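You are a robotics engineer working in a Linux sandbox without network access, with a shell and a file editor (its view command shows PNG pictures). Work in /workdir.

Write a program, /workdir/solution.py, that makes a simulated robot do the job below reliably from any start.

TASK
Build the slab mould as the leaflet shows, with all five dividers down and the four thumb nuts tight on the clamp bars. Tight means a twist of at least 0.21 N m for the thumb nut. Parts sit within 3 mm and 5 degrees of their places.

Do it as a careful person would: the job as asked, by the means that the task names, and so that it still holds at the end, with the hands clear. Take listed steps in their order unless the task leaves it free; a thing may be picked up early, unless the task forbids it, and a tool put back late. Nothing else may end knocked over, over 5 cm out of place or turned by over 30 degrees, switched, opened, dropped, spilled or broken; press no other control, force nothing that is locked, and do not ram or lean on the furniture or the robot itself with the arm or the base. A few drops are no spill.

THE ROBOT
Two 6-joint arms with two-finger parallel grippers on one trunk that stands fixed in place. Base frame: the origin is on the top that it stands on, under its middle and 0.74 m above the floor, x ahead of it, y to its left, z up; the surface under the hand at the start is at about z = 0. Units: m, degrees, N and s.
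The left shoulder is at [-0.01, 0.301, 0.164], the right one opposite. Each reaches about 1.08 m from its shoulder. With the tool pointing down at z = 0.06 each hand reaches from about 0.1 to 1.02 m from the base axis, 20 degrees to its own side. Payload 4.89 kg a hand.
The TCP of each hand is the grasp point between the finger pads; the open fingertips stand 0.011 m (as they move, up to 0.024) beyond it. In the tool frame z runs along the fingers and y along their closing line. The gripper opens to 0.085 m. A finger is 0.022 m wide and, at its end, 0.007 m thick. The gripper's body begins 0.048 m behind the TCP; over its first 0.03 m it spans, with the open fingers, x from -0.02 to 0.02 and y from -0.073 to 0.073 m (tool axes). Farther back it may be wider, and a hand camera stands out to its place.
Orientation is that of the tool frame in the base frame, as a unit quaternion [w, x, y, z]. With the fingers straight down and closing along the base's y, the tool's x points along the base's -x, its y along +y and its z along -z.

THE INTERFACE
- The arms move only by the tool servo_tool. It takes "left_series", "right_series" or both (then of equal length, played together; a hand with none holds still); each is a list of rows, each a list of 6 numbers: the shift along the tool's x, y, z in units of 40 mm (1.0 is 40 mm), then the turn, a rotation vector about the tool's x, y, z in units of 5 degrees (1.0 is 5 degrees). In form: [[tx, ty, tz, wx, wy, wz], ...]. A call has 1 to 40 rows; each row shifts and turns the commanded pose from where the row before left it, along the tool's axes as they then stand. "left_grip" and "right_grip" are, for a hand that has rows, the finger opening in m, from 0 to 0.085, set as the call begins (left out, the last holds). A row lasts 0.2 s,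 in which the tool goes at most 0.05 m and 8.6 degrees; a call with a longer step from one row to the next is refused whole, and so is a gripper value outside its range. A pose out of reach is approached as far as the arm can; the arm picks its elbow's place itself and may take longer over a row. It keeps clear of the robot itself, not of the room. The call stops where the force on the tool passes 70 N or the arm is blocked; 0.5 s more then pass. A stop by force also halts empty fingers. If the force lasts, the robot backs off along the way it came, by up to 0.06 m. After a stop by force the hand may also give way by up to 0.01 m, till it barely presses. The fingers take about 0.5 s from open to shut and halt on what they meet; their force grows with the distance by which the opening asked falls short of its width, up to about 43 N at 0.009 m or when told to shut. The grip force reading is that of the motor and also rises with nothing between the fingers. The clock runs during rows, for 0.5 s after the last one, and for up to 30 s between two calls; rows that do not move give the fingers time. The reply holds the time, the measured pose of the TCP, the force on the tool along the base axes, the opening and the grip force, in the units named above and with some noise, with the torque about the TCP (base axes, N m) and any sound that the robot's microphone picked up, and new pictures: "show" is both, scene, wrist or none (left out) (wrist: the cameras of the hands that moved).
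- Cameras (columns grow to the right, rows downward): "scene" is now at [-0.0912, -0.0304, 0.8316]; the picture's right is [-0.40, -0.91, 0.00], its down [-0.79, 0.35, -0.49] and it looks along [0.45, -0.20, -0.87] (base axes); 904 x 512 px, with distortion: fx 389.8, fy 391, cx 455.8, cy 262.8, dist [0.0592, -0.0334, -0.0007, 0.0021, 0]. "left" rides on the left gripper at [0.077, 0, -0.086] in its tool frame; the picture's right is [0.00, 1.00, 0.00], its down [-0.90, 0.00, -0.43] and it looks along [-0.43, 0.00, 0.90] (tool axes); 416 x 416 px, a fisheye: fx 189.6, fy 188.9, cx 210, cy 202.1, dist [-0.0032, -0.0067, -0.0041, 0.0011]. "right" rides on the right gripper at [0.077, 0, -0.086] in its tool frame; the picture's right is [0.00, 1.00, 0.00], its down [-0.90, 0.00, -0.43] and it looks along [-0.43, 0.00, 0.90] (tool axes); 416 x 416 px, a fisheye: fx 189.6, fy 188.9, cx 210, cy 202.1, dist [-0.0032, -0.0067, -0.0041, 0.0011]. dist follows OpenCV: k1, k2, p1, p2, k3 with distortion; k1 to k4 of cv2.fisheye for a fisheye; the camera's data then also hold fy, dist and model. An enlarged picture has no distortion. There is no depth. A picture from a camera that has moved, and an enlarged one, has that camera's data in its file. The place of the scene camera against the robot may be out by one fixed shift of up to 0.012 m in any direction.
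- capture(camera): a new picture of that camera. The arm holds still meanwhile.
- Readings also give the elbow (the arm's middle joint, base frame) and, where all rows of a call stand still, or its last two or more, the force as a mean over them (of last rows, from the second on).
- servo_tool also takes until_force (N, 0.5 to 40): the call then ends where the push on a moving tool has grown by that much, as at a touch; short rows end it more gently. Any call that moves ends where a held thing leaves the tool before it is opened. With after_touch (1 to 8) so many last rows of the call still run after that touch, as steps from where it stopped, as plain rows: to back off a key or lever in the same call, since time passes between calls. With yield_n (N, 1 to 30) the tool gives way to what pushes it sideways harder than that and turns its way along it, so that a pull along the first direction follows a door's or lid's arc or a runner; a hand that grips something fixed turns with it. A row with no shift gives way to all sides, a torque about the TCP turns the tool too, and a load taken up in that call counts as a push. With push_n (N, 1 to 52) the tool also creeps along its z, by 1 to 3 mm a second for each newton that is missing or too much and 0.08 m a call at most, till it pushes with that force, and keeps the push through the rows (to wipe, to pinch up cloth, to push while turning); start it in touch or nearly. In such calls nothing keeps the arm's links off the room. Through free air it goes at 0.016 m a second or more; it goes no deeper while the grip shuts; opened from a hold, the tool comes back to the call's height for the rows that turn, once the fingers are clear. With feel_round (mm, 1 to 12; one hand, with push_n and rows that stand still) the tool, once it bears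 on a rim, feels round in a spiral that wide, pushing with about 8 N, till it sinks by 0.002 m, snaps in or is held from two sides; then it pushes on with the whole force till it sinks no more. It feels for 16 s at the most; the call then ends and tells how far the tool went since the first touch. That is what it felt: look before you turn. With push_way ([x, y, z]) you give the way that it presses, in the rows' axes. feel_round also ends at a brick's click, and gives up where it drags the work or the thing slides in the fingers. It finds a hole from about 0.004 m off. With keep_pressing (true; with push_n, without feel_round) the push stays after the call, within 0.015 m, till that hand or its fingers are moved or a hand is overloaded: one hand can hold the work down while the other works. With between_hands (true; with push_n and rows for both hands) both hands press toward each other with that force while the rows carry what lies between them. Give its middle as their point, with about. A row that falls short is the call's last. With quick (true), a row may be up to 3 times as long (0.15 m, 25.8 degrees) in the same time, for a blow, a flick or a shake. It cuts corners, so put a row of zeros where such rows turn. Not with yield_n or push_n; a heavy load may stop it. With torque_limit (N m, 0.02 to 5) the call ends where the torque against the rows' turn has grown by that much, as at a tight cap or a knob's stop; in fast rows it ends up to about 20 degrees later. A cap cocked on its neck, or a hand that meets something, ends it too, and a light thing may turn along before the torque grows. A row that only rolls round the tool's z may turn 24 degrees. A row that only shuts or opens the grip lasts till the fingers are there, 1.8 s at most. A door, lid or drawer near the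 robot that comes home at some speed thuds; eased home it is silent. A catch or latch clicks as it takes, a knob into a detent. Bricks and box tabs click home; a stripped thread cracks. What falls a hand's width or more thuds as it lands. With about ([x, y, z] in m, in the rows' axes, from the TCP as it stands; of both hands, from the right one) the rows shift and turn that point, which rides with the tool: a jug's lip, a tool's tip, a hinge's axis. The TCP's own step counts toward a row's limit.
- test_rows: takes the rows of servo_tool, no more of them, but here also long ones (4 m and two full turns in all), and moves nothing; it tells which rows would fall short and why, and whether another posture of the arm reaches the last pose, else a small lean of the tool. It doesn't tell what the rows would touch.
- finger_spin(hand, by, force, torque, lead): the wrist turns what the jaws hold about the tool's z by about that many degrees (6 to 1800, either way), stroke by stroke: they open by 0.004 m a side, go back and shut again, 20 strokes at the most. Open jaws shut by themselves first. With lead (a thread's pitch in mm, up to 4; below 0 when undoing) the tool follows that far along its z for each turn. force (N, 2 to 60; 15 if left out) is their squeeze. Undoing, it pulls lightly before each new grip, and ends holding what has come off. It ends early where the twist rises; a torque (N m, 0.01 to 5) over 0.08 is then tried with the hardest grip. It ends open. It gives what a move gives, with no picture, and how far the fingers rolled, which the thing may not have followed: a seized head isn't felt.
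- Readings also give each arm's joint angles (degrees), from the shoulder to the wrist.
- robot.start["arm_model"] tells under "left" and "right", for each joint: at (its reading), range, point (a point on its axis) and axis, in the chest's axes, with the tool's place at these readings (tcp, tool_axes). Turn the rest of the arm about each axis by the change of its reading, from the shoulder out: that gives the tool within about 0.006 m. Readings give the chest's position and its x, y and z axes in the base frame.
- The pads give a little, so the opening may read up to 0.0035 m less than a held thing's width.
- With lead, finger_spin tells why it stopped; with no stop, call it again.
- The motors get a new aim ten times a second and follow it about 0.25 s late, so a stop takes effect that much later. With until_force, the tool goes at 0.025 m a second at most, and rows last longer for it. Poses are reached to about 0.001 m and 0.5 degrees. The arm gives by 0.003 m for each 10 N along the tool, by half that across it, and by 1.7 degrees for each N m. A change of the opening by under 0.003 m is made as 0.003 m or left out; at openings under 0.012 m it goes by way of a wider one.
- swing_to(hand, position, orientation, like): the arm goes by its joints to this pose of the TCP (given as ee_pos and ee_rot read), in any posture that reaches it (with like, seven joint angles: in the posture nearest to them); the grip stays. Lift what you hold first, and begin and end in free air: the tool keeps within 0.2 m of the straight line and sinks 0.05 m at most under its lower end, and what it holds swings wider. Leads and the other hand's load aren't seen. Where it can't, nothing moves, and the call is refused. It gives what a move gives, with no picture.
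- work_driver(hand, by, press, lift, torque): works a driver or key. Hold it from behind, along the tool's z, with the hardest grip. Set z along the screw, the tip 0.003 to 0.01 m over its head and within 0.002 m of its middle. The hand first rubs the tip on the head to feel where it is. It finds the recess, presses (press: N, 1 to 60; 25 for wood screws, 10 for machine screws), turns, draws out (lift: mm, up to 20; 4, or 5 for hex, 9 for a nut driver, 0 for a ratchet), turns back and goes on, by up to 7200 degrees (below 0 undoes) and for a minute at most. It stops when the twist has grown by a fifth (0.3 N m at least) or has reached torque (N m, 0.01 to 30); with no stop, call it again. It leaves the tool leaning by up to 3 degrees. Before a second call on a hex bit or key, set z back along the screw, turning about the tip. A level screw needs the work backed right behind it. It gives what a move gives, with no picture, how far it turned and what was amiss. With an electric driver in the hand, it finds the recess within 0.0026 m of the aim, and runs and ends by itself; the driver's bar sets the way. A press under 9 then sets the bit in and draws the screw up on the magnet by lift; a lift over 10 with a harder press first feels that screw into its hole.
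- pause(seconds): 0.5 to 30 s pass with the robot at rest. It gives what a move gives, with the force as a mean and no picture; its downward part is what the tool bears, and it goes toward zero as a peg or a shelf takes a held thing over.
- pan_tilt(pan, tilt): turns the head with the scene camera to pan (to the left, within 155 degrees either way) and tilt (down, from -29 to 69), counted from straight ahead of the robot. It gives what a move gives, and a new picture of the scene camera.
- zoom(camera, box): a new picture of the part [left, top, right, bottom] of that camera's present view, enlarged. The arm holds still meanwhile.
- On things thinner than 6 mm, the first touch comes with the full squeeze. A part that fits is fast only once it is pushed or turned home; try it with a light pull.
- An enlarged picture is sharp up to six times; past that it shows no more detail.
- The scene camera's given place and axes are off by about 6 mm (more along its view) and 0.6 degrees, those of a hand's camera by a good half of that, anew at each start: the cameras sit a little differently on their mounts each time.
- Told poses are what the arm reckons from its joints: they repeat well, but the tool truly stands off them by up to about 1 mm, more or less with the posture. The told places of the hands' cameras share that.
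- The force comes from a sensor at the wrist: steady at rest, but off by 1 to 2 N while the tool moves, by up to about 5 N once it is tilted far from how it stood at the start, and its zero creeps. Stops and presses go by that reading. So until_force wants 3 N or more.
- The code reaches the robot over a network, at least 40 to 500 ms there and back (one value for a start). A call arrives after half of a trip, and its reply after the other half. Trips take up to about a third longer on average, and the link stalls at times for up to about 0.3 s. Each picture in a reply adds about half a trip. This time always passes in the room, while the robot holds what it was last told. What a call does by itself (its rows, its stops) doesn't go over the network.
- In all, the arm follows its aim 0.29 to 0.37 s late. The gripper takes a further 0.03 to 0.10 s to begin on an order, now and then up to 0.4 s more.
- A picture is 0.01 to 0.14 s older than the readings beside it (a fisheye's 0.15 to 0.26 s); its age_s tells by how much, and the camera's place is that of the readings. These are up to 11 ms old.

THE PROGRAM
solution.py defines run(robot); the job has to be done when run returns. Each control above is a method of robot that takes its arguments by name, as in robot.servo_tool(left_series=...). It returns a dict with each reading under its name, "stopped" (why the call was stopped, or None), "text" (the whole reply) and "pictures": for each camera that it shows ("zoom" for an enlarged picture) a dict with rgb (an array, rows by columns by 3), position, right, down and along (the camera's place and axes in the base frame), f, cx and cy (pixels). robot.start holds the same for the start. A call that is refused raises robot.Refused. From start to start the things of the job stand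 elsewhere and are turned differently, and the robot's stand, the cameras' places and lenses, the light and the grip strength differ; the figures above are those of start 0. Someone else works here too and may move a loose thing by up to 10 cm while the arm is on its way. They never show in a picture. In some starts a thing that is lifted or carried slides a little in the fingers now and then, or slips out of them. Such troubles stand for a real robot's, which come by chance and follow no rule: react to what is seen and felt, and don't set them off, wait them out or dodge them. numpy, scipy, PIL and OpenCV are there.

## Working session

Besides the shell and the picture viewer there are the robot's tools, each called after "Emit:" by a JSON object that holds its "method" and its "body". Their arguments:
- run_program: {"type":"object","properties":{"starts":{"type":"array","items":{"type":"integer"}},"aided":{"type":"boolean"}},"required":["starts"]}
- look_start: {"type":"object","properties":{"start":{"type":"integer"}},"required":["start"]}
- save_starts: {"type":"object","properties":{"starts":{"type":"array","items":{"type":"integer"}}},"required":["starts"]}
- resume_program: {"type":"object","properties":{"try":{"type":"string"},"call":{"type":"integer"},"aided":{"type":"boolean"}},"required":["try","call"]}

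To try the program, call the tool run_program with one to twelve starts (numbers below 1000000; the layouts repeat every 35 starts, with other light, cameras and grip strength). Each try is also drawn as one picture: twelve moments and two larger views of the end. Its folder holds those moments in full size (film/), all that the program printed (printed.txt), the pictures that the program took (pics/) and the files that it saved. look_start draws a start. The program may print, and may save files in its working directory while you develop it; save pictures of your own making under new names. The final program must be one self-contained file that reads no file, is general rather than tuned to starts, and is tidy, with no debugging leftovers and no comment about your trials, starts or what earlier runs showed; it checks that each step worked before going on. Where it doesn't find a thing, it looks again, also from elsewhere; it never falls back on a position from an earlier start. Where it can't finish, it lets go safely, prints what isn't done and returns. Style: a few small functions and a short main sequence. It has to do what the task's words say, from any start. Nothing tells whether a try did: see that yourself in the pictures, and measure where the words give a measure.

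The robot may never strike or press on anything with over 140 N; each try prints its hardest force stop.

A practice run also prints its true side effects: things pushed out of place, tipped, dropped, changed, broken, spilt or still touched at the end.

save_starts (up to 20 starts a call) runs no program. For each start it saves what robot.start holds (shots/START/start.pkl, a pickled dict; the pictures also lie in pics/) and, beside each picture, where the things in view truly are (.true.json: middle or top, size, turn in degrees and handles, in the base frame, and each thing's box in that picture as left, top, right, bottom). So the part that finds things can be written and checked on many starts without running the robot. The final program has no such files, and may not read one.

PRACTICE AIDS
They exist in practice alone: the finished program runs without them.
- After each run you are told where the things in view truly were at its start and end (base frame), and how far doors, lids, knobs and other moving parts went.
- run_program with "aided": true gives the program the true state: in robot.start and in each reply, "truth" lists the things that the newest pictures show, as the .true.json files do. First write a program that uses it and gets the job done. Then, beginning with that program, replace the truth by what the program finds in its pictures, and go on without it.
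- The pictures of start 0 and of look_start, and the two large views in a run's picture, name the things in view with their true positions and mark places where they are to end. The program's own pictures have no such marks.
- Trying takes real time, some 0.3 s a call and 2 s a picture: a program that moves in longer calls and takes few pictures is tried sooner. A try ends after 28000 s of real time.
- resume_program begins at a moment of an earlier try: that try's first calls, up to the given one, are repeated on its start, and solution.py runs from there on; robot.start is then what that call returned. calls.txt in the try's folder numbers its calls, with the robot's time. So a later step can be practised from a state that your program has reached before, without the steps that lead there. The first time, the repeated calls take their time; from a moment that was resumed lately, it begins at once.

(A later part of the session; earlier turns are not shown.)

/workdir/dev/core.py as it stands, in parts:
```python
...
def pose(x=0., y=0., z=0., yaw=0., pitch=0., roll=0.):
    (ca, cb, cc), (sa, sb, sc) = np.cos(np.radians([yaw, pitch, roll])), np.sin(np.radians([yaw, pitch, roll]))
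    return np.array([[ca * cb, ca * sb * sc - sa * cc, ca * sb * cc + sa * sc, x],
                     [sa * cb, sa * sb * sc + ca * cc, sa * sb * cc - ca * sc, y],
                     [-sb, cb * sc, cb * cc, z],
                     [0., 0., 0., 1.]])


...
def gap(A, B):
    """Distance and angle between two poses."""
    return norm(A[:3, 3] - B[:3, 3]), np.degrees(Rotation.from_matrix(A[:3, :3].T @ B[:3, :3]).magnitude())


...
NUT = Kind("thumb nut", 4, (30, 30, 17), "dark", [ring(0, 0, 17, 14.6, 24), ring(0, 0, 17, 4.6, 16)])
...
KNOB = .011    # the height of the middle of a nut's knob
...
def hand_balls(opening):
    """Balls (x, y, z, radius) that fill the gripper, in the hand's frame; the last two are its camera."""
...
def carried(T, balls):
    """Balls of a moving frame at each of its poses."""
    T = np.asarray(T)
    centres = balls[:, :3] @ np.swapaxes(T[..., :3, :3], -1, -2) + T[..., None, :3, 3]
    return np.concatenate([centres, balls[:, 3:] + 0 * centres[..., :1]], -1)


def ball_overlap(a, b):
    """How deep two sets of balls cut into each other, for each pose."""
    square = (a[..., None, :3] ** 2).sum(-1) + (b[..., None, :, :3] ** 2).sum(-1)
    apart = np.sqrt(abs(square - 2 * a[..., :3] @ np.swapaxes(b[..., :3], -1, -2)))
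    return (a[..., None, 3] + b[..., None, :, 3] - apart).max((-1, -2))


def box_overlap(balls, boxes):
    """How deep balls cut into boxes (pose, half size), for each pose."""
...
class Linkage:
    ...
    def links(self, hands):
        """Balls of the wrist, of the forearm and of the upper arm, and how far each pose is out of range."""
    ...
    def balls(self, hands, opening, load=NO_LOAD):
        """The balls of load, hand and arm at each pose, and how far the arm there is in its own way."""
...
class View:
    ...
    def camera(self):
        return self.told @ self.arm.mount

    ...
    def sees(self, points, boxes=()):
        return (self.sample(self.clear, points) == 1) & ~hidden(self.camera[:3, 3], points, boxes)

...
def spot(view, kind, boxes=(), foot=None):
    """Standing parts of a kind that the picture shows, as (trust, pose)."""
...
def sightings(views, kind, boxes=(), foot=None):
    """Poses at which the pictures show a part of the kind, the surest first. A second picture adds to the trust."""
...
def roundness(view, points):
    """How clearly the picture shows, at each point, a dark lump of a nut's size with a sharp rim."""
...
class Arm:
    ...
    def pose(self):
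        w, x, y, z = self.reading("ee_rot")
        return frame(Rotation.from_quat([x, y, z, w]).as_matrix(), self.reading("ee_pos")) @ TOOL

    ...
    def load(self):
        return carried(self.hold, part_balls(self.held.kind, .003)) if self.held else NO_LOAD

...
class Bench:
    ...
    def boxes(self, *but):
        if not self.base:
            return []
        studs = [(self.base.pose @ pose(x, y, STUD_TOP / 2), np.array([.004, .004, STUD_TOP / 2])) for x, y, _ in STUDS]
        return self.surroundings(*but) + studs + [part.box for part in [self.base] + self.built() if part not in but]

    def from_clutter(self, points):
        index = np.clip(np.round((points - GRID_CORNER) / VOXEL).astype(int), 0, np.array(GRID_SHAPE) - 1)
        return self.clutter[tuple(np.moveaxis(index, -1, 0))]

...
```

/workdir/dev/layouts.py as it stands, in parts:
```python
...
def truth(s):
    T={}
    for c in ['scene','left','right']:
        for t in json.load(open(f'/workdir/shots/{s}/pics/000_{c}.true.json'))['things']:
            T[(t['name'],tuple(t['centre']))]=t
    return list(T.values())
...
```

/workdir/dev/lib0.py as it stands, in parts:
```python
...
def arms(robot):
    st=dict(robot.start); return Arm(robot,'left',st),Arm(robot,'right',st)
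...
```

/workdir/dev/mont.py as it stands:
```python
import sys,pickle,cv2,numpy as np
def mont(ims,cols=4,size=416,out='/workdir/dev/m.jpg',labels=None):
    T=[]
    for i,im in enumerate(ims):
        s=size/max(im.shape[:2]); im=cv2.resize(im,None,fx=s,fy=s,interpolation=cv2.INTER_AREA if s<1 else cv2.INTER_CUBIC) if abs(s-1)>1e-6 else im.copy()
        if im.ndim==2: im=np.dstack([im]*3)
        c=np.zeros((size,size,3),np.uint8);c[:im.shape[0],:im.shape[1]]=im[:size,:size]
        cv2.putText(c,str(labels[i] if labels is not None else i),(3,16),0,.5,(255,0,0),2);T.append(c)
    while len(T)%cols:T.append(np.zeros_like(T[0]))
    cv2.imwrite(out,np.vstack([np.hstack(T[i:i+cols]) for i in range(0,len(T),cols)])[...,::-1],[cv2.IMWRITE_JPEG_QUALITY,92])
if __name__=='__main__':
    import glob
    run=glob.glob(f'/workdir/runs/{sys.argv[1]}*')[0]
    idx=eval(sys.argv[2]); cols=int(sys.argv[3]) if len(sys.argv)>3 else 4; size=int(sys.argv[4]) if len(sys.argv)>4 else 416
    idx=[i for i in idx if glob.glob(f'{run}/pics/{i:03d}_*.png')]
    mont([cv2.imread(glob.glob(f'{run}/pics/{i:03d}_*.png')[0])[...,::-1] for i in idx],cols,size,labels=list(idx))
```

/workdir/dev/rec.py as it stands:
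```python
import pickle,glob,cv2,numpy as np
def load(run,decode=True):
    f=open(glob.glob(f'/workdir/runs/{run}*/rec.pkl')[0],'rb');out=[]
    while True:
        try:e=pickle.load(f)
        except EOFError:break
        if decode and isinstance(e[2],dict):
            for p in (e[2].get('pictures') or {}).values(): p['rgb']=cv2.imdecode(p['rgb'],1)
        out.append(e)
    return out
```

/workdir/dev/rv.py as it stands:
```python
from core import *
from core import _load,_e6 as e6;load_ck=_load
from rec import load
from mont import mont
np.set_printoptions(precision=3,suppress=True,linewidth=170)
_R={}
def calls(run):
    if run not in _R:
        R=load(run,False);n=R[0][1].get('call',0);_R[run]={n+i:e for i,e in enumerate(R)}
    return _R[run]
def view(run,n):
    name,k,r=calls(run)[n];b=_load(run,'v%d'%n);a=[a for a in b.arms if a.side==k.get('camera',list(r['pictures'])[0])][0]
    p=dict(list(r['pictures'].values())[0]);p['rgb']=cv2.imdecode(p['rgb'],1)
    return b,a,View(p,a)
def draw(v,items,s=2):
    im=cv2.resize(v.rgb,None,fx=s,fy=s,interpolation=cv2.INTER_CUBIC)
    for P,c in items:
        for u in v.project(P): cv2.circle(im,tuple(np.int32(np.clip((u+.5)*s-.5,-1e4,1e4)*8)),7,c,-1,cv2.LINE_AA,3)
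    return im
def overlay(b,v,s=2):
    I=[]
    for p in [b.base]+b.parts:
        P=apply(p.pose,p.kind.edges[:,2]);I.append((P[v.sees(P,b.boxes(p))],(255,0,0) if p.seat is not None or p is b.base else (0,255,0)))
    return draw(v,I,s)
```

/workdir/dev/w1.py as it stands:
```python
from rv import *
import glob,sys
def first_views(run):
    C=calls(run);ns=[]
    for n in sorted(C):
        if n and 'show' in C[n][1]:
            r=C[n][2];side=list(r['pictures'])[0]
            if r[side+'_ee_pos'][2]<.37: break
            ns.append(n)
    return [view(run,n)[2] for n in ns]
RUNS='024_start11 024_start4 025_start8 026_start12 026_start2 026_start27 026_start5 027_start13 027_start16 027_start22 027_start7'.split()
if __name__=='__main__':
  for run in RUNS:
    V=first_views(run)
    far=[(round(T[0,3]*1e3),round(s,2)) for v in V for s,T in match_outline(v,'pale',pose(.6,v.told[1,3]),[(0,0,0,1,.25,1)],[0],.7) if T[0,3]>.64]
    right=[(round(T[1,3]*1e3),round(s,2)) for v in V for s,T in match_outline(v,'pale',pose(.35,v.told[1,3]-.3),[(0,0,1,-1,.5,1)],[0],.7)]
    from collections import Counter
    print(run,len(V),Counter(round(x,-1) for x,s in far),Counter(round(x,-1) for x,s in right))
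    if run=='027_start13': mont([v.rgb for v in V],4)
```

```bash
cd /workdir/dev && cat > q2.py <<'E'
from w1 import *
from layouts import truth
import re
def rounds(run):
    """all look_round view lists + bench after"""
    out=[];cur=None
    for l in open(glob.glob(f'/workdir/runs/{run}/o.txt')[0]):
        if l.startswith('> look_round'): cur=[];out.append(cur)
        elif l.startswith(('>','=====','      cands','  room')): cur=None
        elif cur is not None and 'LOOK' in l: cur.append(int(l.split()[1]))
    return out
def cks(run): return [int(l.split('call')[1].split()[0]) for l in open(f'/workdir/runs/{run}/o.txt') if l.startswith('=====')]
def load_round(run,ns):
    b=load_ck(run,'c%d'%min(c for c in cks(run) if c>=ns[-1]))
    V=[view(run,n)[2] for n in ns]
    for v in V: v.arm.mount=[a for a in b.arms if a.side==v.arm.side][0].mount
    return b,V
def lumpiness(views,T,boxes):
    points=T[:3,3]+np.array(list(itertools.product((0,-.002,.002),(0,-.002,.002),(KNOB,))))
    seen=[v.sees(points[:1],boxes)[0] for v in views]
    return (sum(roundness(v,points) for v,s in zip(views,seen) if s)/(sum(seen)+1)+np.zeros(9)).max(),sum(seen)
ALL=RUNS+'034_start20 034_start32 036_start36 036_start38 036_start41 036_start45 036_start67'.split()
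if __name__=='__main__':
  for run in ALL[int(sys.argv[1])::2]:
    s=int(run.split('start')[1])%35
    tr=[t['centre'][:2] for t in truth(s) if t['name']=='thumb nut']+[[.672,-.781]]*(s==32)
    for ns in rounds(run)[:(3 if run[:3]=='036' else 1)]:
        b,V=load_round(run,ns)
        b.parts=[p for p in b.parts if p.kind is not NUT or p.seat is not None]
        out=[]
        for T in sightings(V,NUT,b.boxes()):
            d=min(norm(T[:2,3]-t) for t in tr);l,n=lumpiness(V,T,b.boxes())
            out.append('%s%.2f/%d c%.0f%s'%('T' if d<.015 else 'F',l,n,b.from_clutter(T[:3,3]+[0,0,.01])*1e3,'' if d<.015 else str((T[:2,3]*1e3).round().astype(int))))
        print(run,ns[0],*out,sep=' | ',flush=True)
E
export OMP_NUM_THREADS=1; (python3 q2.py 0 > q2a.txt 2>&1 & python3 q2.py 1 > q2b.txt 2>&1; wait); cat q2a.txt q2b.txt
```

```text
024_start11 | 2 | T0.58/8 c702 | T0.33/9 c326 | T0.36/8 c262 | T0.58/8 c777 | F0.16/3 c732[ 185 -323] | F0.08/8 c244[355 172] | F0.16/2 c700[ 321 -291] | F0.05/2 c240[260 167] | F0.16/7 c290[305 121] | F0.15/8 c252[342 163] | F0.22/2 c702[ 188 -288] | F0.13/3 c673[ 179 -257] | F0.06/7 c260[496 180] | F0.10/6 c820[ 241 -413] | F0.20/2 c800[ 312 -385] | F0.21/1 c762[ 183 -347] | F0.07/6 c830[ 263 -417] | F0.09/5 c740[ 319 -332] | F0.21/3 c680[ 321 -268] | F0.09/6 c110[280 304] | F0.15/3 c731[ 337 -320]
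025_start8 | 2 | T0.39/10 c216 | T0.54/9 c477 | T0.33/9 c175 | T0.57/6 c796 | F0.16/2 c220[ 241 -212] | F0.05/9 c10[270 116] | F0.12/4 c177[ 355 -163] | F0.11/4 c290[ 396 -266] | F0.12/5 c294[ 455 -269] | F0.25/1 c243[ 439 -216] | F0.13/4 c224[ 197 -209] | F0.21/2 c686[ 396 -668] | F0.09/4 c286[ 368 -266] | F0.03/9 c10[302 116] | F0.11/1 c690[ 259 -684] | F0.12/4 c114[239 624] | F0.09/5 c282[ 337 -268] | F0.03/9 c10[263 173] | F0.09/3 c110[274 735] | F0.09/4 c291[ 416 -266] | F0.11/7 c10[265  -2] | F0.05/5 c30[243 -17] | F0.08/4 c150[234 686] | F0.16/5 c280[ 271 -270] | F0.32/5 c50[297 551] | F0.16/2 c140[240 734] | F0.03/9 c10[253  45] | F0.01/9 c0[277 179]
026_start2 | 2 | T0.57/9 c614 | T0.25/7 c175 | T0.26/7 c155 | T0.59/9 c773 | F0.15/4 c720[ 251 -308] | F0.21/8 c273[506 170] | F0.25/3 c780[ 256 -374] | F0.15/3 c704[ 384 -293] | F0.07/5 c290[408 125] | F0.27/3 c775[ 388 -362] | F0.18/5 c282[533 175] | F0.15/3 c740[ 256 -332] | F0.08/7 c296[362 121] | F0.00/0 c700[ 253 -288] | F0.18/2 c685[ 386 -266] | F0.12/4 c754[ 385 -338] | F0.08/6 c170[232 244] | F0.09/8 c293[338 118] | F0.04/6 c10[295 518] | F0.17/2 c255[452 172] | F0.10/8 c300[295 115]
026_start5 | 2 | T0.47/10 c150 | T0.54/10 c502 | T0.52/8 c869 | T0.45/3 c816 | F0.35/3 c700[ 238 -542] | F0.12/5 c163[160   2] | F0.14/4 c242[163 -78] | F0.32/3 c719[ 367 -550] | F0.37/3 c689[ 369 -516] | F0.21/6 c280[ 375 -115] | F0.03/6 c10[218 309] | F0.03/6 c10[202 254] | F0.00/7 c10[236 246] | F0.05/6 c144[607 797] | F0.08/7 c161[266   1] | F0.05/6 c0[221 266] | F0.02/6 c0[224 328] | F0.03/5 c150[207   5] | F0.05/7 c10[251 268] | F0.35/2 c747[ 361 -582] | F0.07/5 c240[221 -85] | F0.08/5 c840[ 216 -678] | F0.04/6 c160[245   3] | F0.24/3 c680[ 238 -517] | F0.08/4 c10[274 630] | F0.05/8 c271[ 168 -115]
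027_start16 | 2 | T0.36/11 c143 | T0.60/8 c772 | T0.38/11 c205 | T0.52/6 c832 | F0.19/3 c710[ 216 -597] | F0.26/1 c720[ 214 -613] | F0.26/4 c681[ 351 -574] | F0.16/4 c722[ 356 -610] | F0.26/4 c670[ 225 -555] | F0.16/3 c250[ 481 -124] | F0.12/2 c690[ 210 -579] | F0.10/4 c124[337 -11] | F0.17/2 c760[ 207 -646] | F0.08/4 c150[323 -44] | F0.18/3 c671[ 195 -559] | F0.04/4 c220[ 269 -106] | F0.18/3 c781[ 337 -667] | F0.09/5 c210[ 241 -104] | F0.05/4 c813[ 603 -675] | F0.12/5 c100[241   6] | F0.07/6 c200[671 733] | F0.30/5 c51[298 654] | F0.04/8 c10[276 274]
027_start7 | 2 | T0.55/10 c720 | T0.22/10 c161 | T0.55/9 c794 | T0.30/10 c191 | F0.26/2 c710[ 299 -401] | F0.22/2 c720[ 432 -402] | F0.15/3 c770[ 296 -457] | F0.17/6 c211[427 107] | F0.17/4 c690[ 432 -367] | F0.14/10 c636[ 402 -319] | F0.15/4 c750[ 433 -435] | F0.18/4 c740[ 302 -434] | F0.26/2 c690[ 302 -375] | F0.14/5 c140[307 172] | F0.11/7 c298[477  27] | F0.09/5 c143[335 172] | F0.12/7 c300[226  14] | F0.08/5 c10[267 419] | F0.11/7 c846[ 411 -532] | F0.09/5 c240[237  73] | F0.12/6 c10[269 297] | F0.06/9 c301[337   9] | F0.09/4 c151[431 168]
034_start32 | 2 | T0.42/10 c102 | T0.42/9 c128 | T0.55/7 c825 | F0.15/4 c270[ 239 -258] | F0.15/5 c210[ 258 -195] | F0.16/3 c840[ 258 -829] | F0.07/4 c112[254 617] | F0.15/5 c231[ 493 -201] | F0.06/9 c10[287  60] | F0.12/3 c161[ 319 -152] | F0.14/5 c160[ 381 -142] | F0.03/9 c0[281 117] | F0.06/9 c10[263  60] | F0.12/4 c285[ 361 -271] | F0.07/6 c71[297 614] | F0.01/9 c0[289 181] | F0.09/6 c216[ 361 -200] | F0.03/9 c10[254 117] | F0.11/4 c270[ 295 -263] | F0.03/9 c0[251  45] | F0.13/2 c140[238 734] | F0.18/6 c51[237 554] | F0.05/8 c197[664 596] | F0.06/4 c140[235 686]
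036_start38 | 2 | T0.54/9 c763 | T0.36/8 c253 | T0.56/8 c834 | F0.22/3 c713[ 352 -252] | F0.19/3 c707[ 225 -252] | F0.24/3 c751[ 343 -286] | F0.18/8 c220[366 250] | F0.26/3 c677[ 226 -218] | F0.14/4 c693[ 353 -235] | F0.11/2 c737[ 221 -276] | F0.13/9 c633[ 341 -175] | T0.33/7 c67 | F0.05/5 c836[ 236 -377] | F0.08/4 c829[ 333 -367] | F0.12/7 c226[311 240] | F0.11/5 c220[233 244] | F0.17/3 c782[ 352 -318] | F0.07/4 c212[171 246] | F0.12/3 c230[101 250]
036_start38 | 508 | T0.24/8 c81 | F0.18/6 c628[ 264 -175] | F0.24/6 c643[ 344 -179] | F0.12/5 c638[ 240 -182] | F0.08/6 c10[228 454] | F0.04/5 c10[222 510]
036_start45 | 2 | T0.43/10 c71 | T0.46/10 c198 | T0.54/6 c751 | T0.49/3 c842 | F0.11/5 c171[ 277 -156] | F0.10/6 c106[163 -85] | F0.12/4 c255[ 413 -231] | F0.17/5 c300[ 211 -286] | F0.10/4 c100[223 615] | F0.30/5 c45[249 551] | F0.14/3 c112[189 624] | F0.05/9 c10[214  59] | F0.05/9 c10[254 117] | F0.09/1 c683[ 130 -669] | F0.07/3 c240[ 190 -232] | F0.10/1 c700[ 267 -692] | F0.02/9 c10[234  64] | F0.02/8 c10[233 172] | F0.15/2 c150[184 688] | F0.08/8 c288[ 455 -255] | F0.05/4 c253[ 299 -237] | F0.10/3 c110[225 686] | F0.08/3 c250[ 362 -232]
036_start45 | 379 | T0.42/11 c71 | T0.58/8 c751 | T0.55/5 c842 | T0.39/11 c198 | F0.10/4 c122[189 625] | F0.03/9 c10[236  61] | F0.08/5 c100[223 615] | F0.34/6 c41[244 553] | F0.05/9 c10[218 116] | F0.06/9 c10[230 171] | F0.26/6 c14[195 333] | F0.08/4 c117[209 671] | F0.01/9 c0[235  94] | F0.04/6 c656[ 453 -626] | F0.06/5 c500[ 464 -474] | F0.05/3 c461[ 463 -434]
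024_start4 | 2 | T0.51/10 c290 | T0.43/10 c163 | T0.50/8 c818 | T0.38/5 c952 | F0.18/5 c206[ 189 -144] | F0.12/5 c220[ 316 -157] | F0.19/4 c110[250 -53] | F0.11/6 c160[369 -86] | F0.24/1 c670[ 233 -607] | F0.17/2 c710[ 231 -649] | F0.34/6 c54[298 607] | F0.12/1 c830[ 326 -768] | F0.07/4 c112[331 -49] | F0.11/7 c224[ 354 -160] | F0.02/9 c0[272 227] | F0.13/4 c91[279 677] | F0.02/9 c10[246 111] | F0.11/2 c100[280 793] | F0.05/4 c110[296 -52] | F0.01/9 c10[290 174] | F0.09/4 c114[237 671] | F0.01/5 c218[ 374 -151] | F0.11/5 c150[246 -86] | F0.01/9 c10[274 111] | F0.07/4 c110[273 725] | F0.05/4 c170[ 276 -107] | F0.08/4 c132[240 687] | F0.16/2 c150[234 730] | F0.08/2 c307[  89 -215] | F0.31/1 c692[ 363 -628] | F0.03/9 c10[254 151] | F0.13/4 c95[341 -33] | F0.04/9 c10[277 151]
026_start12 | 2 | T0.41/9 c390 | T0.50/7 c859 | T0.13/9 c63 | F0.01/4 c690[ 249 -282] | F0.17/3 c705[ 389 -290] | F0.25/3 c770[ 254 -359] | F0.14/3 c734[ 388 -317] | T0.28/5 c40 | F0.11/6 c830[ 299 -416] | F0.22/7 c621[ 349 -209] | F0.17/3 c675[ 387 -258] | F0.14/4 c740[ 259 -333] | F0.07/3 c160[310 247] | F0.14/6 c830[ 315 -419] | F0.00/6 c0[277 572] | F0.08/4 c100[244 309] | F0.25/3 c764[ 390 -353] | F0.06/7 c82[428 342] | F0.09/6 c236[176 184] | F0.15/5 c214[347 203] | F0.10/6 c454[58 -9] | F0.05/9 c150[393 267] | F0.16/9 c620[ 328 -207]
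026_start27 | 2 | T0.38/11 c226 | T0.54/10 c765 | T0.57/8 c872 | T0.30/11 c130 | F0.24/1 c701[ 319 -627] | F0.17/3 c747[ 159 -675] | F0.12/2 c720[ 310 -652] | F0.03/3 c70[235  41] | F0.09/2 c78[182  48] | F0.06/3 c70[265  41] | F0.18/3 c685[ 180 -607] | F0.16/2 c722[ 352 -654] | F0.13/5 c258[ 363 -162] | F0.15/3 c789[ 276 -724] | F0.08/4 c239[ 211 -141] | F0.06/6 c67[342  47] | F0.15/4 c100[279  11] | F0.06/7 c10[401 113] | F0.13/3 c250[ 154 -135] | F0.06/6 c200[672 732] | F0.02/3 c70[289  39] | F0.13/2 c656[ 183 -584] | F0.02/8 c10[296 160] | F0.02/8 c10[256 259] | F0.07/6 c10[275 102] | F0.08/3 c61[217  48] | F0.07/3 c71[322  38] | F0.12/2 c100[255 721] | F0.03/8 c10[257 199] | F0.04/8 c10[284 144] | F0.10/2 c110[271 779] | F0.14/4 c100[249  10]
027_start13 | 2 | T0.58/9 c691 | T0.18/9 c71 | T0.53/4 c813 | T0.27/9 c219 | F0.14/4 c750[ 210 -341] | F0.18/9 c630[ 335 -224] | F0.11/6 c100[285 305] | F0.06/7 c218[473 211] | F0.10/9 c320[401 101] | F0.19/3 c701[ 336 -285] | F0.20/4 c173[195 241] | F0.16/3 c731[ 341 -316] | F0.08/2 c690[ 213 -278] | F0.05/5 c220[288 189] | F0.02/4 c162[213 247] | F0.02/5 c0[297 465] | F0.07/8 c313[192 104] | F0.29/2 c671[ 336 -264]
027_start22 | 2 | T0.55/6 c940 | T0.52/3 c823 | T0.26/6 c40 | T0.14/9 c72 | F0.32/3 c780[ 242 -375] | F0.24/3 c720[ 238 -308] | F0.23/4 c750[ 241 -344] | F0.06/7 c220[395 196] | F0.13/4 c712[ 359 -296] | F0.06/6 c100[277 306] | F0.19/3 c673[ 365 -261] | F0.20/3 c690[ 241 -282] | F0.13/4 c304[628 207] | F0.15/3 c704[ 378 -286] | F0.18/4 c742[ 371 -331] | F0.07/6 c830[ 301 -419] | F0.05/9 c110[312 303] | F0.08/7 c300[249 113]
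034_start20 | 2 | T0.54/8 c794 | T0.54/8 c859 | T0.58/7 c276 | T0.36/11 c228 | F0.25/3 c695[ 153 -602] | F0.28/3 c665[ 156 -568] | F0.23/3 c714[ 278 -618] | F0.10/2 c706[ 290 -606] | F0.23/2 c773[ 275 -676] | F0.12/4 c810[ 207 -722] | F0.14/4 c220[ 286 -101] | F0.16/4 c90[193  20] | F0.18/6 c626[ 162 -525] | F0.01/4 c200[144 -94] | F0.13/3 c733[ 272 -638] | F0.16/4 c150[302 -33] | F0.01/7 c0[178 165] | F0.15/4 c150[178 -44] | F0.17/4 c676[ 292 -582] | F0.02/6 c10[197 275] | F0.03/6 c103[539 729] | F0.02/6 c0[137 254] | F0.01/6 c10[155 164] | F0.14/2 c100[171 719]
036_start36 | 2 | T0.59/9 c701 | T0.45/7 c50 | T0.54/9 c783 | T0.53/6 c326 | F0.13/6 c301[ 442 -129] | F0.24/3 c701[ 350 -544] | F0.14/3 c224[200 -60] | F0.14/3 c721[ 200 -560] | F0.13/4 c110[306  51] | F0.23/3 c670[ 234 -505] | F0.03/9 c20[276 267] | F0.21/3 c691[ 213 -527] | F0.07/4 c175[352  -7] | F0.06/6 c150[674 798] | F0.12/7 c300[ 392 -130] | F0.19/4 c630[ 238 -473] | F0.00/9 c0[286 245] | F0.12/6 c221[428 -48] | F0.18/3 c741[ 338 -578] | F0.10/5 c216[363 -54] | F0.11/4 c220[322 -60]
036_start41 | 2 | T0.36/8 c64 | T0.51/5 c262 | T0.53/9 c857 | T0.52/6 c762 | F0.14/4 c740[ 231 -432] | F0.24/3 c727[ 403 -407] | F0.12/4 c754[ 366 -443] | F0.21/3 c770[ 229 -460] | F0.16/3 c684[ 371 -373] | F0.19/2 c723[ 358 -405] | F0.32/1 c710[ 237 -400] | F0.11/5 c150[281 164] | F0.12/5 c73[232 236] | F0.10/4 c670[ 235 -365] | F0.11/7 c840[ 235 -525] | F0.10/6 c140[259 168] | F0.07/8 c648[ 402 -328] | F0.15/4 c830[ 289 -516] | F0.04/7 c293[442  30]
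036_start67 | 2 | T0.44/10 c104 | T0.44/10 c136 | T0.56/7 c826 | F0.16/5 c201[ 244 -192] | F0.04/9 c10[252 118] | F0.10/4 c133[235 674] | F0.04/9 c30[279 115] | F0.02/9 c10[283 174] | F0.08/4 c110[255 625] | F0.15/4 c296[ 470 -274] | F0.13/3 c165[ 349 -150] | F0.33/6 c45[297 554] | F0.09/4 c110[273 688] | F0.01/9 c0[295  68] | F0.21/3 c840[ 260 -827] | F0.08/9 c10[269  61] | F0.02/9 c14[296 119] | F0.08/5 c210[ 300 -196] | F0.16/2 c140[237 736] | F0.05/1 c690[ 309 -678] | F0.02/9 c0[288  45] | F0.19/5 c234[ 492 -201] | F0.14/5 c280[ 251 -266] | F0.03/9 c10[247  46] | F0.12/5 c280[ 311 -274] | F0.08/5 c200[ 262 -191] | F0.05/4 c100[250 608]
036_start67 | 379 | F0.42/10 c92[497   1] | T0.46/10 c136 | F0.02/9 c32[260 121] | F0.04/10 c30[284 114] | T0.49/7 c816 | F0.08/4 c285[ 195 -275] | F0.12/4 c360[ 400 -339] | F0.04/9 c14[244 169] | F0.09/4 c153[234 678] | F0.02/10 c0[286  42] | F0.08/3 c134[270 740] | F0.02/9 c10[252 320] | F0.01/10 c20[275  99] | F0.13/3 c162[237 741] | F0.05/7 c100[258 613] | F0.07/6 c126[260 676] | F0.04/7 c111[257 629]
036_start67 | 523 | F0.03/10 c32[281 116] | F0.20/3 c350[ 424 -331] | T0.55/6 c816 | F0.03/9 c22[261 115] | F0.03/10 c10[271  46] | F0.08/4 c122[238 632] | F0.04/9 c10[253  59] | F0.06/9 c10[290 285] | F0.05/9 c14[282 158] | F0.00/10 c10[287  94] | F0.16/2 c162[236 742] | F0.09/3 c135[249 679] | F0.06/10 c10[284  60] | F0.04/10 c14[308  46] | F0.03/9 c10[284 174] | F0.12/5 c98[294 677] | F0.04/9 c10[249 176]
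```

```bash
cd /workdir/dev && cat > q3.py <<'E'
from q2 import *
import pickle
D=[]
for run in ALL[int(sys.argv[1])::2]:
    s=int(run.split('start')[1])%35
    tr=[t['centre'][:2] for t in truth(s) if t['name']=='thumb nut']+[[.672,-.781],[.497,.001]]*(s==32)
    for ns in rounds(run)[:(3 if run[:3]=='036' else 1)]:
        b,V=load_round(run,ns)
        b.parts=[p for p in b.parts if p.kind is not NUT or p.seat is not None];bx=b.boxes()
        found=[f for v in V for f in spot(v,NUT,bx)];groups=[]
        for trust,T in sorted(found,key=lambda f:-f[0]):
            for first,trusts in groups:
                if gap(first,T)[0]<.015: trusts.append(trust);break
            else: groups.append((T,[trust]))
        for T,trusts in groups:
            if trusts[0]<.45: continue
            points=T[:3,3]+np.array(list(itertools.product((0,-.002,.002),(0,-.002,.002),(KNOB,))))
            R=[(norm(v.camera[:3,3]-T[:3,3]),roundness(v,points).max()) for v in V if v.sees(points[:1],bx)[0]]
            D.append(dict(run=run,n=ns[0],true=min(norm(T[:2,3]-t) for t in tr)<.015,p=T[:3,3],trusts=trusts,R=sorted(R),c=b.from_clutter(T[:3,3]+[0,0,.01]),
              room=-box_overlap(np.array([[[*T[:2,3],.01,0]]]),bx)[0]))
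pickle.dump(D,open('q3_%s.pkl'%sys.argv[1],'wb'))
E
export OMP_NUM_THREADS=1; (python3 q3.py 0 & python3 q3.py 1; wait); cat > q4.py <<'E'
import pickle,numpy as np
D=pickle.load(open('q3_0.pkl','rb'))+pickle.load(open('q3_1.pkl','rb'))
for d in D:
    d['s']=d['trusts'][0]+.3*sum(d['trusts'][1:2]);d['r']=sum(sorted(r for _,r in d['R'])[-3:])/3;d['t3']=sum(d['trusts'][:3])/3
f=lambda d:print(d['run'],d['n'],(d['p'][:2]*1e3).round(),'s%.2f t3 %.2f r%.2f c%.0f room%.0f'%(d['s'],d['t3'],d['r'],d['c']*1e3,d['room']*1e3),np.round([r for _,r in d['R']][:6],2))
print('TRUE');[f(d) for d in sorted([d for d in D if d['true']],key=lambda d:d['r'])[:12]]
print(min(d['room'] for d in D if d['true']),min(d['c'] for d in D if d['true']),sorted(round(d['t3'],2) for d in D if d['true'])[:10])
F=[d for d in D if not d['true']];print(len(F));F=[d for d in F if d['room']>.017 and d['c']>.025];print(len(F))
print('FALSE');[f(d) for d in sorted(F,key=lambda d:-d['r'])[:16]]
print('FALSE');[f(d) for d in sorted(F,key=lambda d:-d['s'])[:10]]
E
python3 q4.py
```

```text
TRUE
027_start22 2 [473. 378.] s1.02 t3 0.65 r0.43 c72 room1000 [0.69 0.31 0.28 0.   0.12 0.03]
026_start12 2 [434. 362.] s0.95 t3 0.32 r0.43 c63 room54 [0.71 0.36 0.22 0.07 0.03 0.  ]
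036_start38 508 [436. 459.] s1.01 t3 0.74 r0.48 c81 room1000 [0.63 0.36 0.45 0.06 0.25 0.3 ]
036_start38 2 [429. 454.] s0.62 t3 0.21 r0.49 c67 room1000 [0.56 0.42 0.37 0.44 0.41 0.47]
024_start4 2 [ 366. -895.] s0.89 t3 0.30 r0.51 c952 room35 [0.49 0.53 0.5  0.43 0.48]
027_start13 2 [460. 370.] s1.21 t3 0.61 r0.51 c71 room1000 [0.73 0.3  0.31 0.49 0.   0.  ]
026_start12 2 [276. 373.] s0.72 t3 0.35 r0.56 c40 room41 [0.55 0.67 0.45 0.25 0.  ]
027_start22 2 [297. 368.] s1.15 t3 0.75 r0.58 c40 room42 [0.72 0.63 0.38 0.31 0.07 0.  ]
027_start7 2 [553. 245.] s1.21 t3 0.82 r0.59 c161 room1000 [0.45 0.67 0.66 0.43 0.19 0.1 ]
026_start5 2 [ 613. -609.] s1.15 t3 0.59 r0.60 c816 room1000 [0.68 0.66 0.48]
036_start41 2 [ 651. -404.] s1.05 t3 0.77 r0.62 c762 room1000 [0.56 0.63 0.64 0.59 0.58 0.59]
026_start2 2 [490. 269.] s1.22 t3 0.85 r0.63 c175 room56 [0.47 0.73 0.7  0.17 0.06 0.  ]
0.03516419841619246 0.04 [np.float64(0.21), np.float64(0.24), np.float64(0.25), np.float64(0.3), np.float64(0.32), np.float64(0.35), np.float64(0.53), np.float64(0.59), np.float64(0.61), np.float64(0.65)]
400
62
FALSE
024_start4 2 [298. 607.] s0.63 t3 0.32 r0.53 c54 room1000 [0.32 0.5  0.55 0.46 0.31 0.53]
027_start16 2 [298. 654.] s0.48 t3 0.16 r0.50 c51 room1000 [0.34 0.52 0.47 0.52 0.12]
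036_start45 379 [244. 553.] s0.58 t3 0.28 r0.50 c41 room1000 [0.24 0.42 0.44 0.43 0.55 0.51]
036_start67 2 [297. 554.] s0.55 t3 0.18 r0.47 c45 room1000 [0.37 0.47 0.48 0.45 0.39 0.4 ]
025_start8 2 [297. 551.] s0.48 t3 0.16 r0.46 c50 room1000 [0.3  0.45 0.5  0.43 0.42]
036_start45 2 [249. 551.] s0.61 t3 0.20 r0.45 c45 room1000 [0.28 0.29 0.41 0.48 0.46]
034_start32 2 [237. 554.] s0.48 t3 0.16 r0.29 c51 room1000 [0.21 0.31 0.34 0.15 0.22 0.2 ]
034_start32 2 [ 381. -142.] s0.61 t3 0.28 r0.28 c160 room17 [0.27 0.27 0.31 0.05 0.13]
036_start67 523 [294. 677.] s0.46 t3 0.15 r0.28 c98 room1000 [0.44 0.   0.   0.17 0.23]
024_start4 2 [279. 677.] s0.58 t3 0.28 r0.24 c91 room1000 [0.22 0.49 0.   0.  ]
025_start8 2 [239. 624.] s0.60 t3 0.20 r0.23 c114 room1000 [0.25 0.44 0.   0.  ]
036_start45 379 [189. 625.] s0.66 t3 0.33 r0.23 c122 room1000 [0.23 0.45 0.   0.  ]
036_start41 2 [ 366. -443.] s0.81 t3 0.27 r0.22 c754 room18 [0.6  0.05 0.02 0.01]
036_start45 2 [189. 624.] s0.60 t3 0.30 r0.21 c112 room1000 [0.24 0.39 0.  ]
036_start67 379 [284. 114.] s0.82 t3 0.40 r0.21 c30 room1000 [0.28 0.   0.05 0.04 0.29 0.  ]
036_start67 2 [ 311. -274.] s0.49 t3 0.16 r0.20 c280 room19 [0.19 0.17 0.03 0.22 0.18]
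FALSE
036_start67 379 [260. 121.] s0.85 t3 0.36 r0.09 c32 room1000 [0.   0.01 0.04 0.16 0.06 0.  ]
036_start67 379 [284. 114.] s0.82 t3 0.40 r0.21 c30 room1000 [0.28 0.   0.05 0.04 0.29 0.  ]
036_start41 2 [ 366. -443.] s0.81 t3 0.27 r0.22 c754 room18 [0.6  0.05 0.02 0.01]
036_start67 523 [281. 116.] s0.75 t3 0.46 r0.15 c32 room1000 [0.32 0.01 0.11 0.03 0.   0.  ]
036_start67 2 [235. 674.] s0.73 t3 0.37 r0.18 c133 room1000 [0.45 0.   0.   0.09]
034_start32 2 [254. 617.] s0.69 t3 0.33 r0.14 c112 room1000 [0.3  0.12 0.   0.  ]
036_start45 379 [189. 625.] s0.66 t3 0.33 r0.23 c122 room1000 [0.23 0.45 0.   0.  ]
036_start45 379 [223. 615.] s0.66 t3 0.31 r0.17 c100 room1000 [0.38 0.14 0.   0.   0.  ]
036_start67 2 [279. 115.] s0.64 t3 0.21 r0.19 c30 room1000 [0.22 0.29 0.   0.05 0.   0.  ]
024_start4 2 [298. 607.] s0.63 t3 0.32 r0.53 c54 room1000 [0.32 0.5  0.55 0.46 0.31 0.53]
```

```bash
cd /workdir && grep -l test_rows dev/*.py runs/*/solution.py | tr '\n' ' '; grep -c test_rows runs/*/calls.txt | grep -v ":0"; cat dev/kin.py | head -50; cat dev/x5.py | head -30; python3 - <<'E'
import sys;sys.path.insert(0,'dev')
import pickle
from layouts import truth
R=pickle.load(open('dev/rooms.pkl','rb'))
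print([[round(T[1,3]+.5-[t for t in truth(s) if 'base' in t['name']][0]['centre'][1],3) for T,h in R[s] if h[0]>1] for s in range(35)])
E
```

```text
dev/core.py dev/hook.py dev/p2.py runs/006_start0/solution.py runs/010_start26/solution.py runs/015_start7/solution.py runs/016_start7/solution.py runs/017_start7/solution.py runs/018_start7/solution.py runs/019_start7/solution.py runs/020_start7/solution.py runs/021_start7/solution.py runs/022_start7/solution.py runs/023_start7/solution.py runs/024_start11/solution.py runs/024_start12/solution.py runs/024_start2/solution.py runs/024_start4/solution.py runs/025_start12/solution.py runs/025_start13/solution.py runs/025_start2/solution.py runs/025_start5/solution.py runs/025_start8/solution.py runs/026_start12/solution.py runs/026_start2/solution.py runs/026_start27/solution.py runs/026_start5/solution.py runs/027_start13/solution.py runs/027_start16/solution.py runs/027_start22/solution.py runs/027_start7/solution.py runs/028_start16/solution.py runs/029_start16/solution.py runs/030_start16/solution.py runs/031_start13/solution.py runs/032_start13/solution.py runs/033_start27/solution.py runs/034_start20/solution.py runs/034_start32/solution.py runs/035_start20/solution.py runs/036_start35/solution.py runs/036_start36/solution.py runs/036_start38/solution.py runs/036_start41/solution.py runs/036_start45/solution.py runs/036_start67/solution.py runs/006_start0/calls.txt:7
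runs/010_start26/calls.txt:96
runs/016_start7/calls.txt:620
import numpy as np
from scipy.spatial.transform import Rotation as Rot
J=[0,1,3,4,5,6]
def fk(m,q):
    R=np.eye(3);t=np.zeros(3);ax=[];pt=[]
    for k,j in enumerate(J):
        a=np.array(m['axis'][j]);a=a/np.linalg.norm(a);p=np.array(m['point'][j])
        ax.append(R@a);pt.append(R@p+t)
        Q=Rot.from_rotvec(a*np.radians(q[k]-m['at'][j])).as_matrix()
        t=t+R@(p-Q@p);R=R@Q
    P=R@m['tcp']+t
    Jac=np.array([np.r_[np.cross(a,P-p),a] for a,p in zip(ax,pt)]).T
    return P+[0,0,.164],R@np.array(m['tool_axes']).T,Jac
def ik(m,q,P,R):
    q=np.array(q,float)
    for i in range(20):
        p,r,Jac=fk(m,q)
        q+=np.degrees(np.linalg.solve(Jac,np.r_[P-p,Rot.from_matrix(R@r.T).as_rotvec()]))
    return q
def _mend(b,n=8):
    for _ in range(n):
        if not b.lost and not any(a.errand for a in b.arms): return True
        try: next_step(b)();b.setbacks=0
        except Trouble: b.setbacks+=1;back_off(b)
        if b.setbacks>2: break
_trace(_G,'set_down',None,lambda r,b,g,T:(g.arm.look(),print('RESULT',_true(g.part.kind,T),_e6(T))))
_trace(_G,'lift',None,lambda r,a:(a.look(),print('HELD',_true(a.held.kind,a.pose),_e6(a.pose@a.hold))))
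def _run(robot):
    b=Bench(robot);rng=np.random.default_rng(_CFG.get('seed',0))
    for i in range(_CFG.get('n',4)):
        part=min(b.loose(NUT),key=lambda p:norm(p.pose[:2,3]-[.45,rng.uniform(-.8,.2)]))
        try:
            g=easy_grips(b,part,b.arms)[0];inspect(b,g)
            def drop():
                a=g.arm;T=next(free_spots(b,g))
                H=[raised(T,.05)@inv(a.hold)@pose(pitch=s*rng.uniform(35,50)) for s in (-1,1)]
                go(b,a,H[risk(b,a,H,.05,margin=.05).argmin()]);a.grip(.05);a.move(raised(a.aim,.06))
                part.pose=T;b.lose(part);a.held=a.errand=None
            take(b,g,drop)
        except Trouble: back_off(b)
        if not _mend(b): b.lost=[];b.setbacks=0
[[np.float64(-0.546)], [np.float64(-0.58)], [np.float64(-0.544)], [np.float64(-0.53)], [np.float64(-0.534)], [np.float64(-0.564)], [np.float64(-0.517)], [np.float64(-0.545)], [np.float64(-0.544)], [np.float64(-0.534)], [], [np.float64(-0.524)], [np.float64(-0.513)], [np.float64(-0.529)], [np.float64(-0.51)], [np.float64(-0.53)], [np.float64(-0.552)], [np.float64(-0.549)], [np.float64(-0.522)], [np.float64(-0.534)], [np.float64(-0.532)], [np.float64(-0.522)], [np.float64(-0.531)], [np.float64(-0.527)], [np.float64(-0.562)], [np.float64(-0.525)], [], [np.float64(-0.552)], [np.float64(-0.537)], [np.float64(-0.577)], [np.float64(-0.544)], [np.float64(-0.545)], [], [np.float64(-0.544)], []]
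```

```bash
cd /workdir/dev && cat x1.py | head -30; python3 - <<'E'
from rv import *
C=calls('016_start7')
k=sorted(C)
for n in k[1:6]: print(n,C[n][0],str(C[n][1])[:200],C[n][2]['text'][:400] if isinstance(C[n][2],dict) else C[n][2])
C=calls('036_start45');print(C[523][1],C[523][2]['text']);print(C[522][2]['right_joint angles'],C[526][2]['right_joint angles'])
b=load_ck('036_start45','c524');a=b.arms[1]
for z in (.154,.141,.127):
    H=np.array([pose(.2063,-.5405,z,-136.9)]);w,f,u,ex=a.linkage.links(H);hb=carried(H,hand_balls(.03))
    print(z,a.linkage.balls(H,.03)[1],ex,ball_overlap(hb,u),ball_overlap(w,u),ball_overlap(hb,a.linkage.column),ball_overlap(w,a.linkage.column),ball_overlap(f,a.linkage.column),ball_overlap(hb[:,-2:],f),ball_overlap(hb[:,-2:],u))
E
ls ../runs/016_start7
```

```text
def _run(robot):
    b=Bench(robot);a=b.arms[1]
    for x,z,yaw,roll,o in((.33,.1,0,0,.031),(.33,.1,0,0,.06),(.33,.1,0,-12,.031),(.33,.1,0,-20,.031),(.33,.1,0,-60,0),(.33,.1,-90,0,.031)):
        a.move(raised(a.aim,.03),pose(x,-.60,z+.05,yaw,0,roll),pose(x,-.61,z,yaw,0,roll),grip=o)
        a.move(pose(x,-.75,z,yaw,0,roll),until_force=4);a.move(pose(x,-.60,z,yaw,0,roll))
1 servo_tool {'left_series': [[0.5642857142857144, 0.9225, -0.3146428571428578, 0.0, 0.0, 0.0], [0.5642857142857144, 0.9225, -0.3146428571428564, 0.0, 0.0, 0.0], [0.5642857142857144, 0.9225, -0.3146428571428578, 0 time_s: 3.6
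left_ee_pos: [0.2993, 0.4998, 0.4995]
left_ee_rot: [0.002, 0.0, 1.0, -0.002]
left_wrist_force: [0.2, 0.2, -0.3]
left_moment: [-0.03, 0.04, 0.02]
left_gripper_width: 0.0852
left_finger_force: 0.1
left_joint angles: [-50.8, -30.7, 0.0, 87.9, 57.2, 89.7, -50.9]
left_elbow: [-0.071, 0.2471, 0.5301]
right_ee_pos: [0.5059, -0.558, 0.3428]
right_ee_rot: [0.001, 0.0, 1.0, 0.0]
right_wrist_forc
2 servo_tool {'right_series': [[0.3582726175607148, 1.0754166666666676, 0.38595089404910576, 0.0, 0.003819717360966707, 0.0], [0.3581439474039466, 1.0754166666666662, 0.3860702967712362, 0.0, 0.003819717360966706, time_s: 6.3
left_ee_pos: [0.2992, 0.4999, 0.4997]
left_ee_rot: [0.0, 0.0, 1.0, 0.0]
left_wrist_force: [0.1, 0.0, -0.2]
left_mean force: [0.14, -0.08, -0.21]
left_moment: [0.0, 0.03, 0.02]
left_gripper_width: 0.0852
left_finger_force: 0.1
left_joint angles: [-50.6, -30.6, 0.0, 87.9, 57.3, 90.0, -50.5]
left_elbow: [-0.072, 0.2482, 0.5301]
right_ee_pos: [0.4196, -0.3004, 0.2495]
right_ee_rot: [0.001,
3 test_rows {'right_series': [[-2.161093885065611, -1.5884464980911754, -1.2499999999999998, -1.2930258905001036e-18, 9.786633586323178e-19, 14.848516752174536], [1.4866269278078423, -9.888879632067358, 0.0, 0.0, right hand would fall short: row 2 (row 2: the arm would meet the robot's body; short by 0.096 m and 0.0 degrees; no clear posture reaches the last pose from here; it does with the tool turned by [-8.0, 29.0, 0.0] degrees about the base axes)
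4 test_rows {'right_series': [[-1.5403130469684514, 0.9324675296697157, -3.7500000000000018, -2.0562878820734376, -0.8907366148531196, -2.153122485403392], [9.801200927894977, -1.5743981015075945, -1.207365308843 right hand would fall short: row 2 (row 2: the arm would meet the robot's body; short by 0.117 m and 0.0 degrees; no clear posture reaches the last pose from here; it does with the tool turned by [-6.0, 29.0, 5.0] degrees about the base axes)
5 test_rows {'right_series': [[-1.0320855656175714, 2.0911451761001265, -1.2499999999999998, 1.540217798376981e-18, 1.4987322662375714e-18, -17.68715533789704], [4.767198576169836, 8.790552754825164, 0.0, 0.0, 0. right hand would fall short: row 2 (row 2: the arm can't take that pose from this posture; short by 0.085 m and 0.0 degrees; no clear posture reaches the last pose from here; it does with the tool turned by [-30.0, 1.0, 0.0] degrees about the base axes)
{'right_series': [[-2.7755575615628914e-15, -0.9999999999999981, 0.4250000000000004, 5.44448953677923e-18, 1.0744114498245478e-18, -2.2881896515166994e-15]]} time_s: 1441.7
left_ee_pos: [0.1136, 0.125, 0.3805]
left_ee_rot: [-0.001, 0.502, 0.865, 0.0]
left_wrist_force: [0.1, -0.2, 0.0]
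left_moment: [0.03, 0.01, -0.02]
left_gripper_width: 0.0599
left_finger_force: 0.0
left_joint angles: [53.2, -30.0, 0.0, 106.7, 76.5, 90.0, -7.0]
left_elbow: [-0.0729, 0.5861, 0.5319]
right_ee_pos: [0.2063, -0.5405, 0.1413]
right_ee_rot: [0.002, 0.93, 0.367, -0.002]
right_wrist_force: [0.6, -0.8, 0.0]
right_moment: [0.14, 0.07, 0.06]
right_gripper_width: 0.0297
right_finger_force: 27.8
right_joint angles: [-84.1, -57.3, 0.0, 148.9, 91.8, 90.2, 52.8]
right_elbow: [0.0299, -0.0629, 0.3928]
right hand out of reach, approached as far as the arm can: row 1 (row 1: the arm would meet the robot's body; short by 0.014 m and 0.0 degrees)
right joints allow a turn about the tool's z of: [0.0, -20.0]
chest position: [-0.0002, 0.0001, 0.164]
chest axes: [[1.0, 0.0, 0.0], [0.0, 1.0, 0.0], [0.0, 0.0, 1.0]]
head pan, tilt: [-48.4, 59.8]
[-78.3, -48.6, 0.0, 145.9, 97.6, 90.3, 58.6] [-84.0, -57.3, 0.0, 149.1, 92.1, 90.2, 52.8]
0.154 [0.009] [-0.025] [-0.012] [-0.069] [-0.051] [-0.095] [-0.084] [-0.135] [-0.035]
0.141 [0.009] [-0.025] [-0.008] [-0.058] [-0.047] [-0.082] [-0.073] [-0.135] [-0.027]
0.127 [0.007] [-0.025] [-0.005] [-0.047] [-0.043] [-0.069] [-0.061] [-0.135] [-0.019]
D.pkl
calls.txt
film
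film.png
o.txt
pics
printed.txt
rec.pkl
solution.py
```

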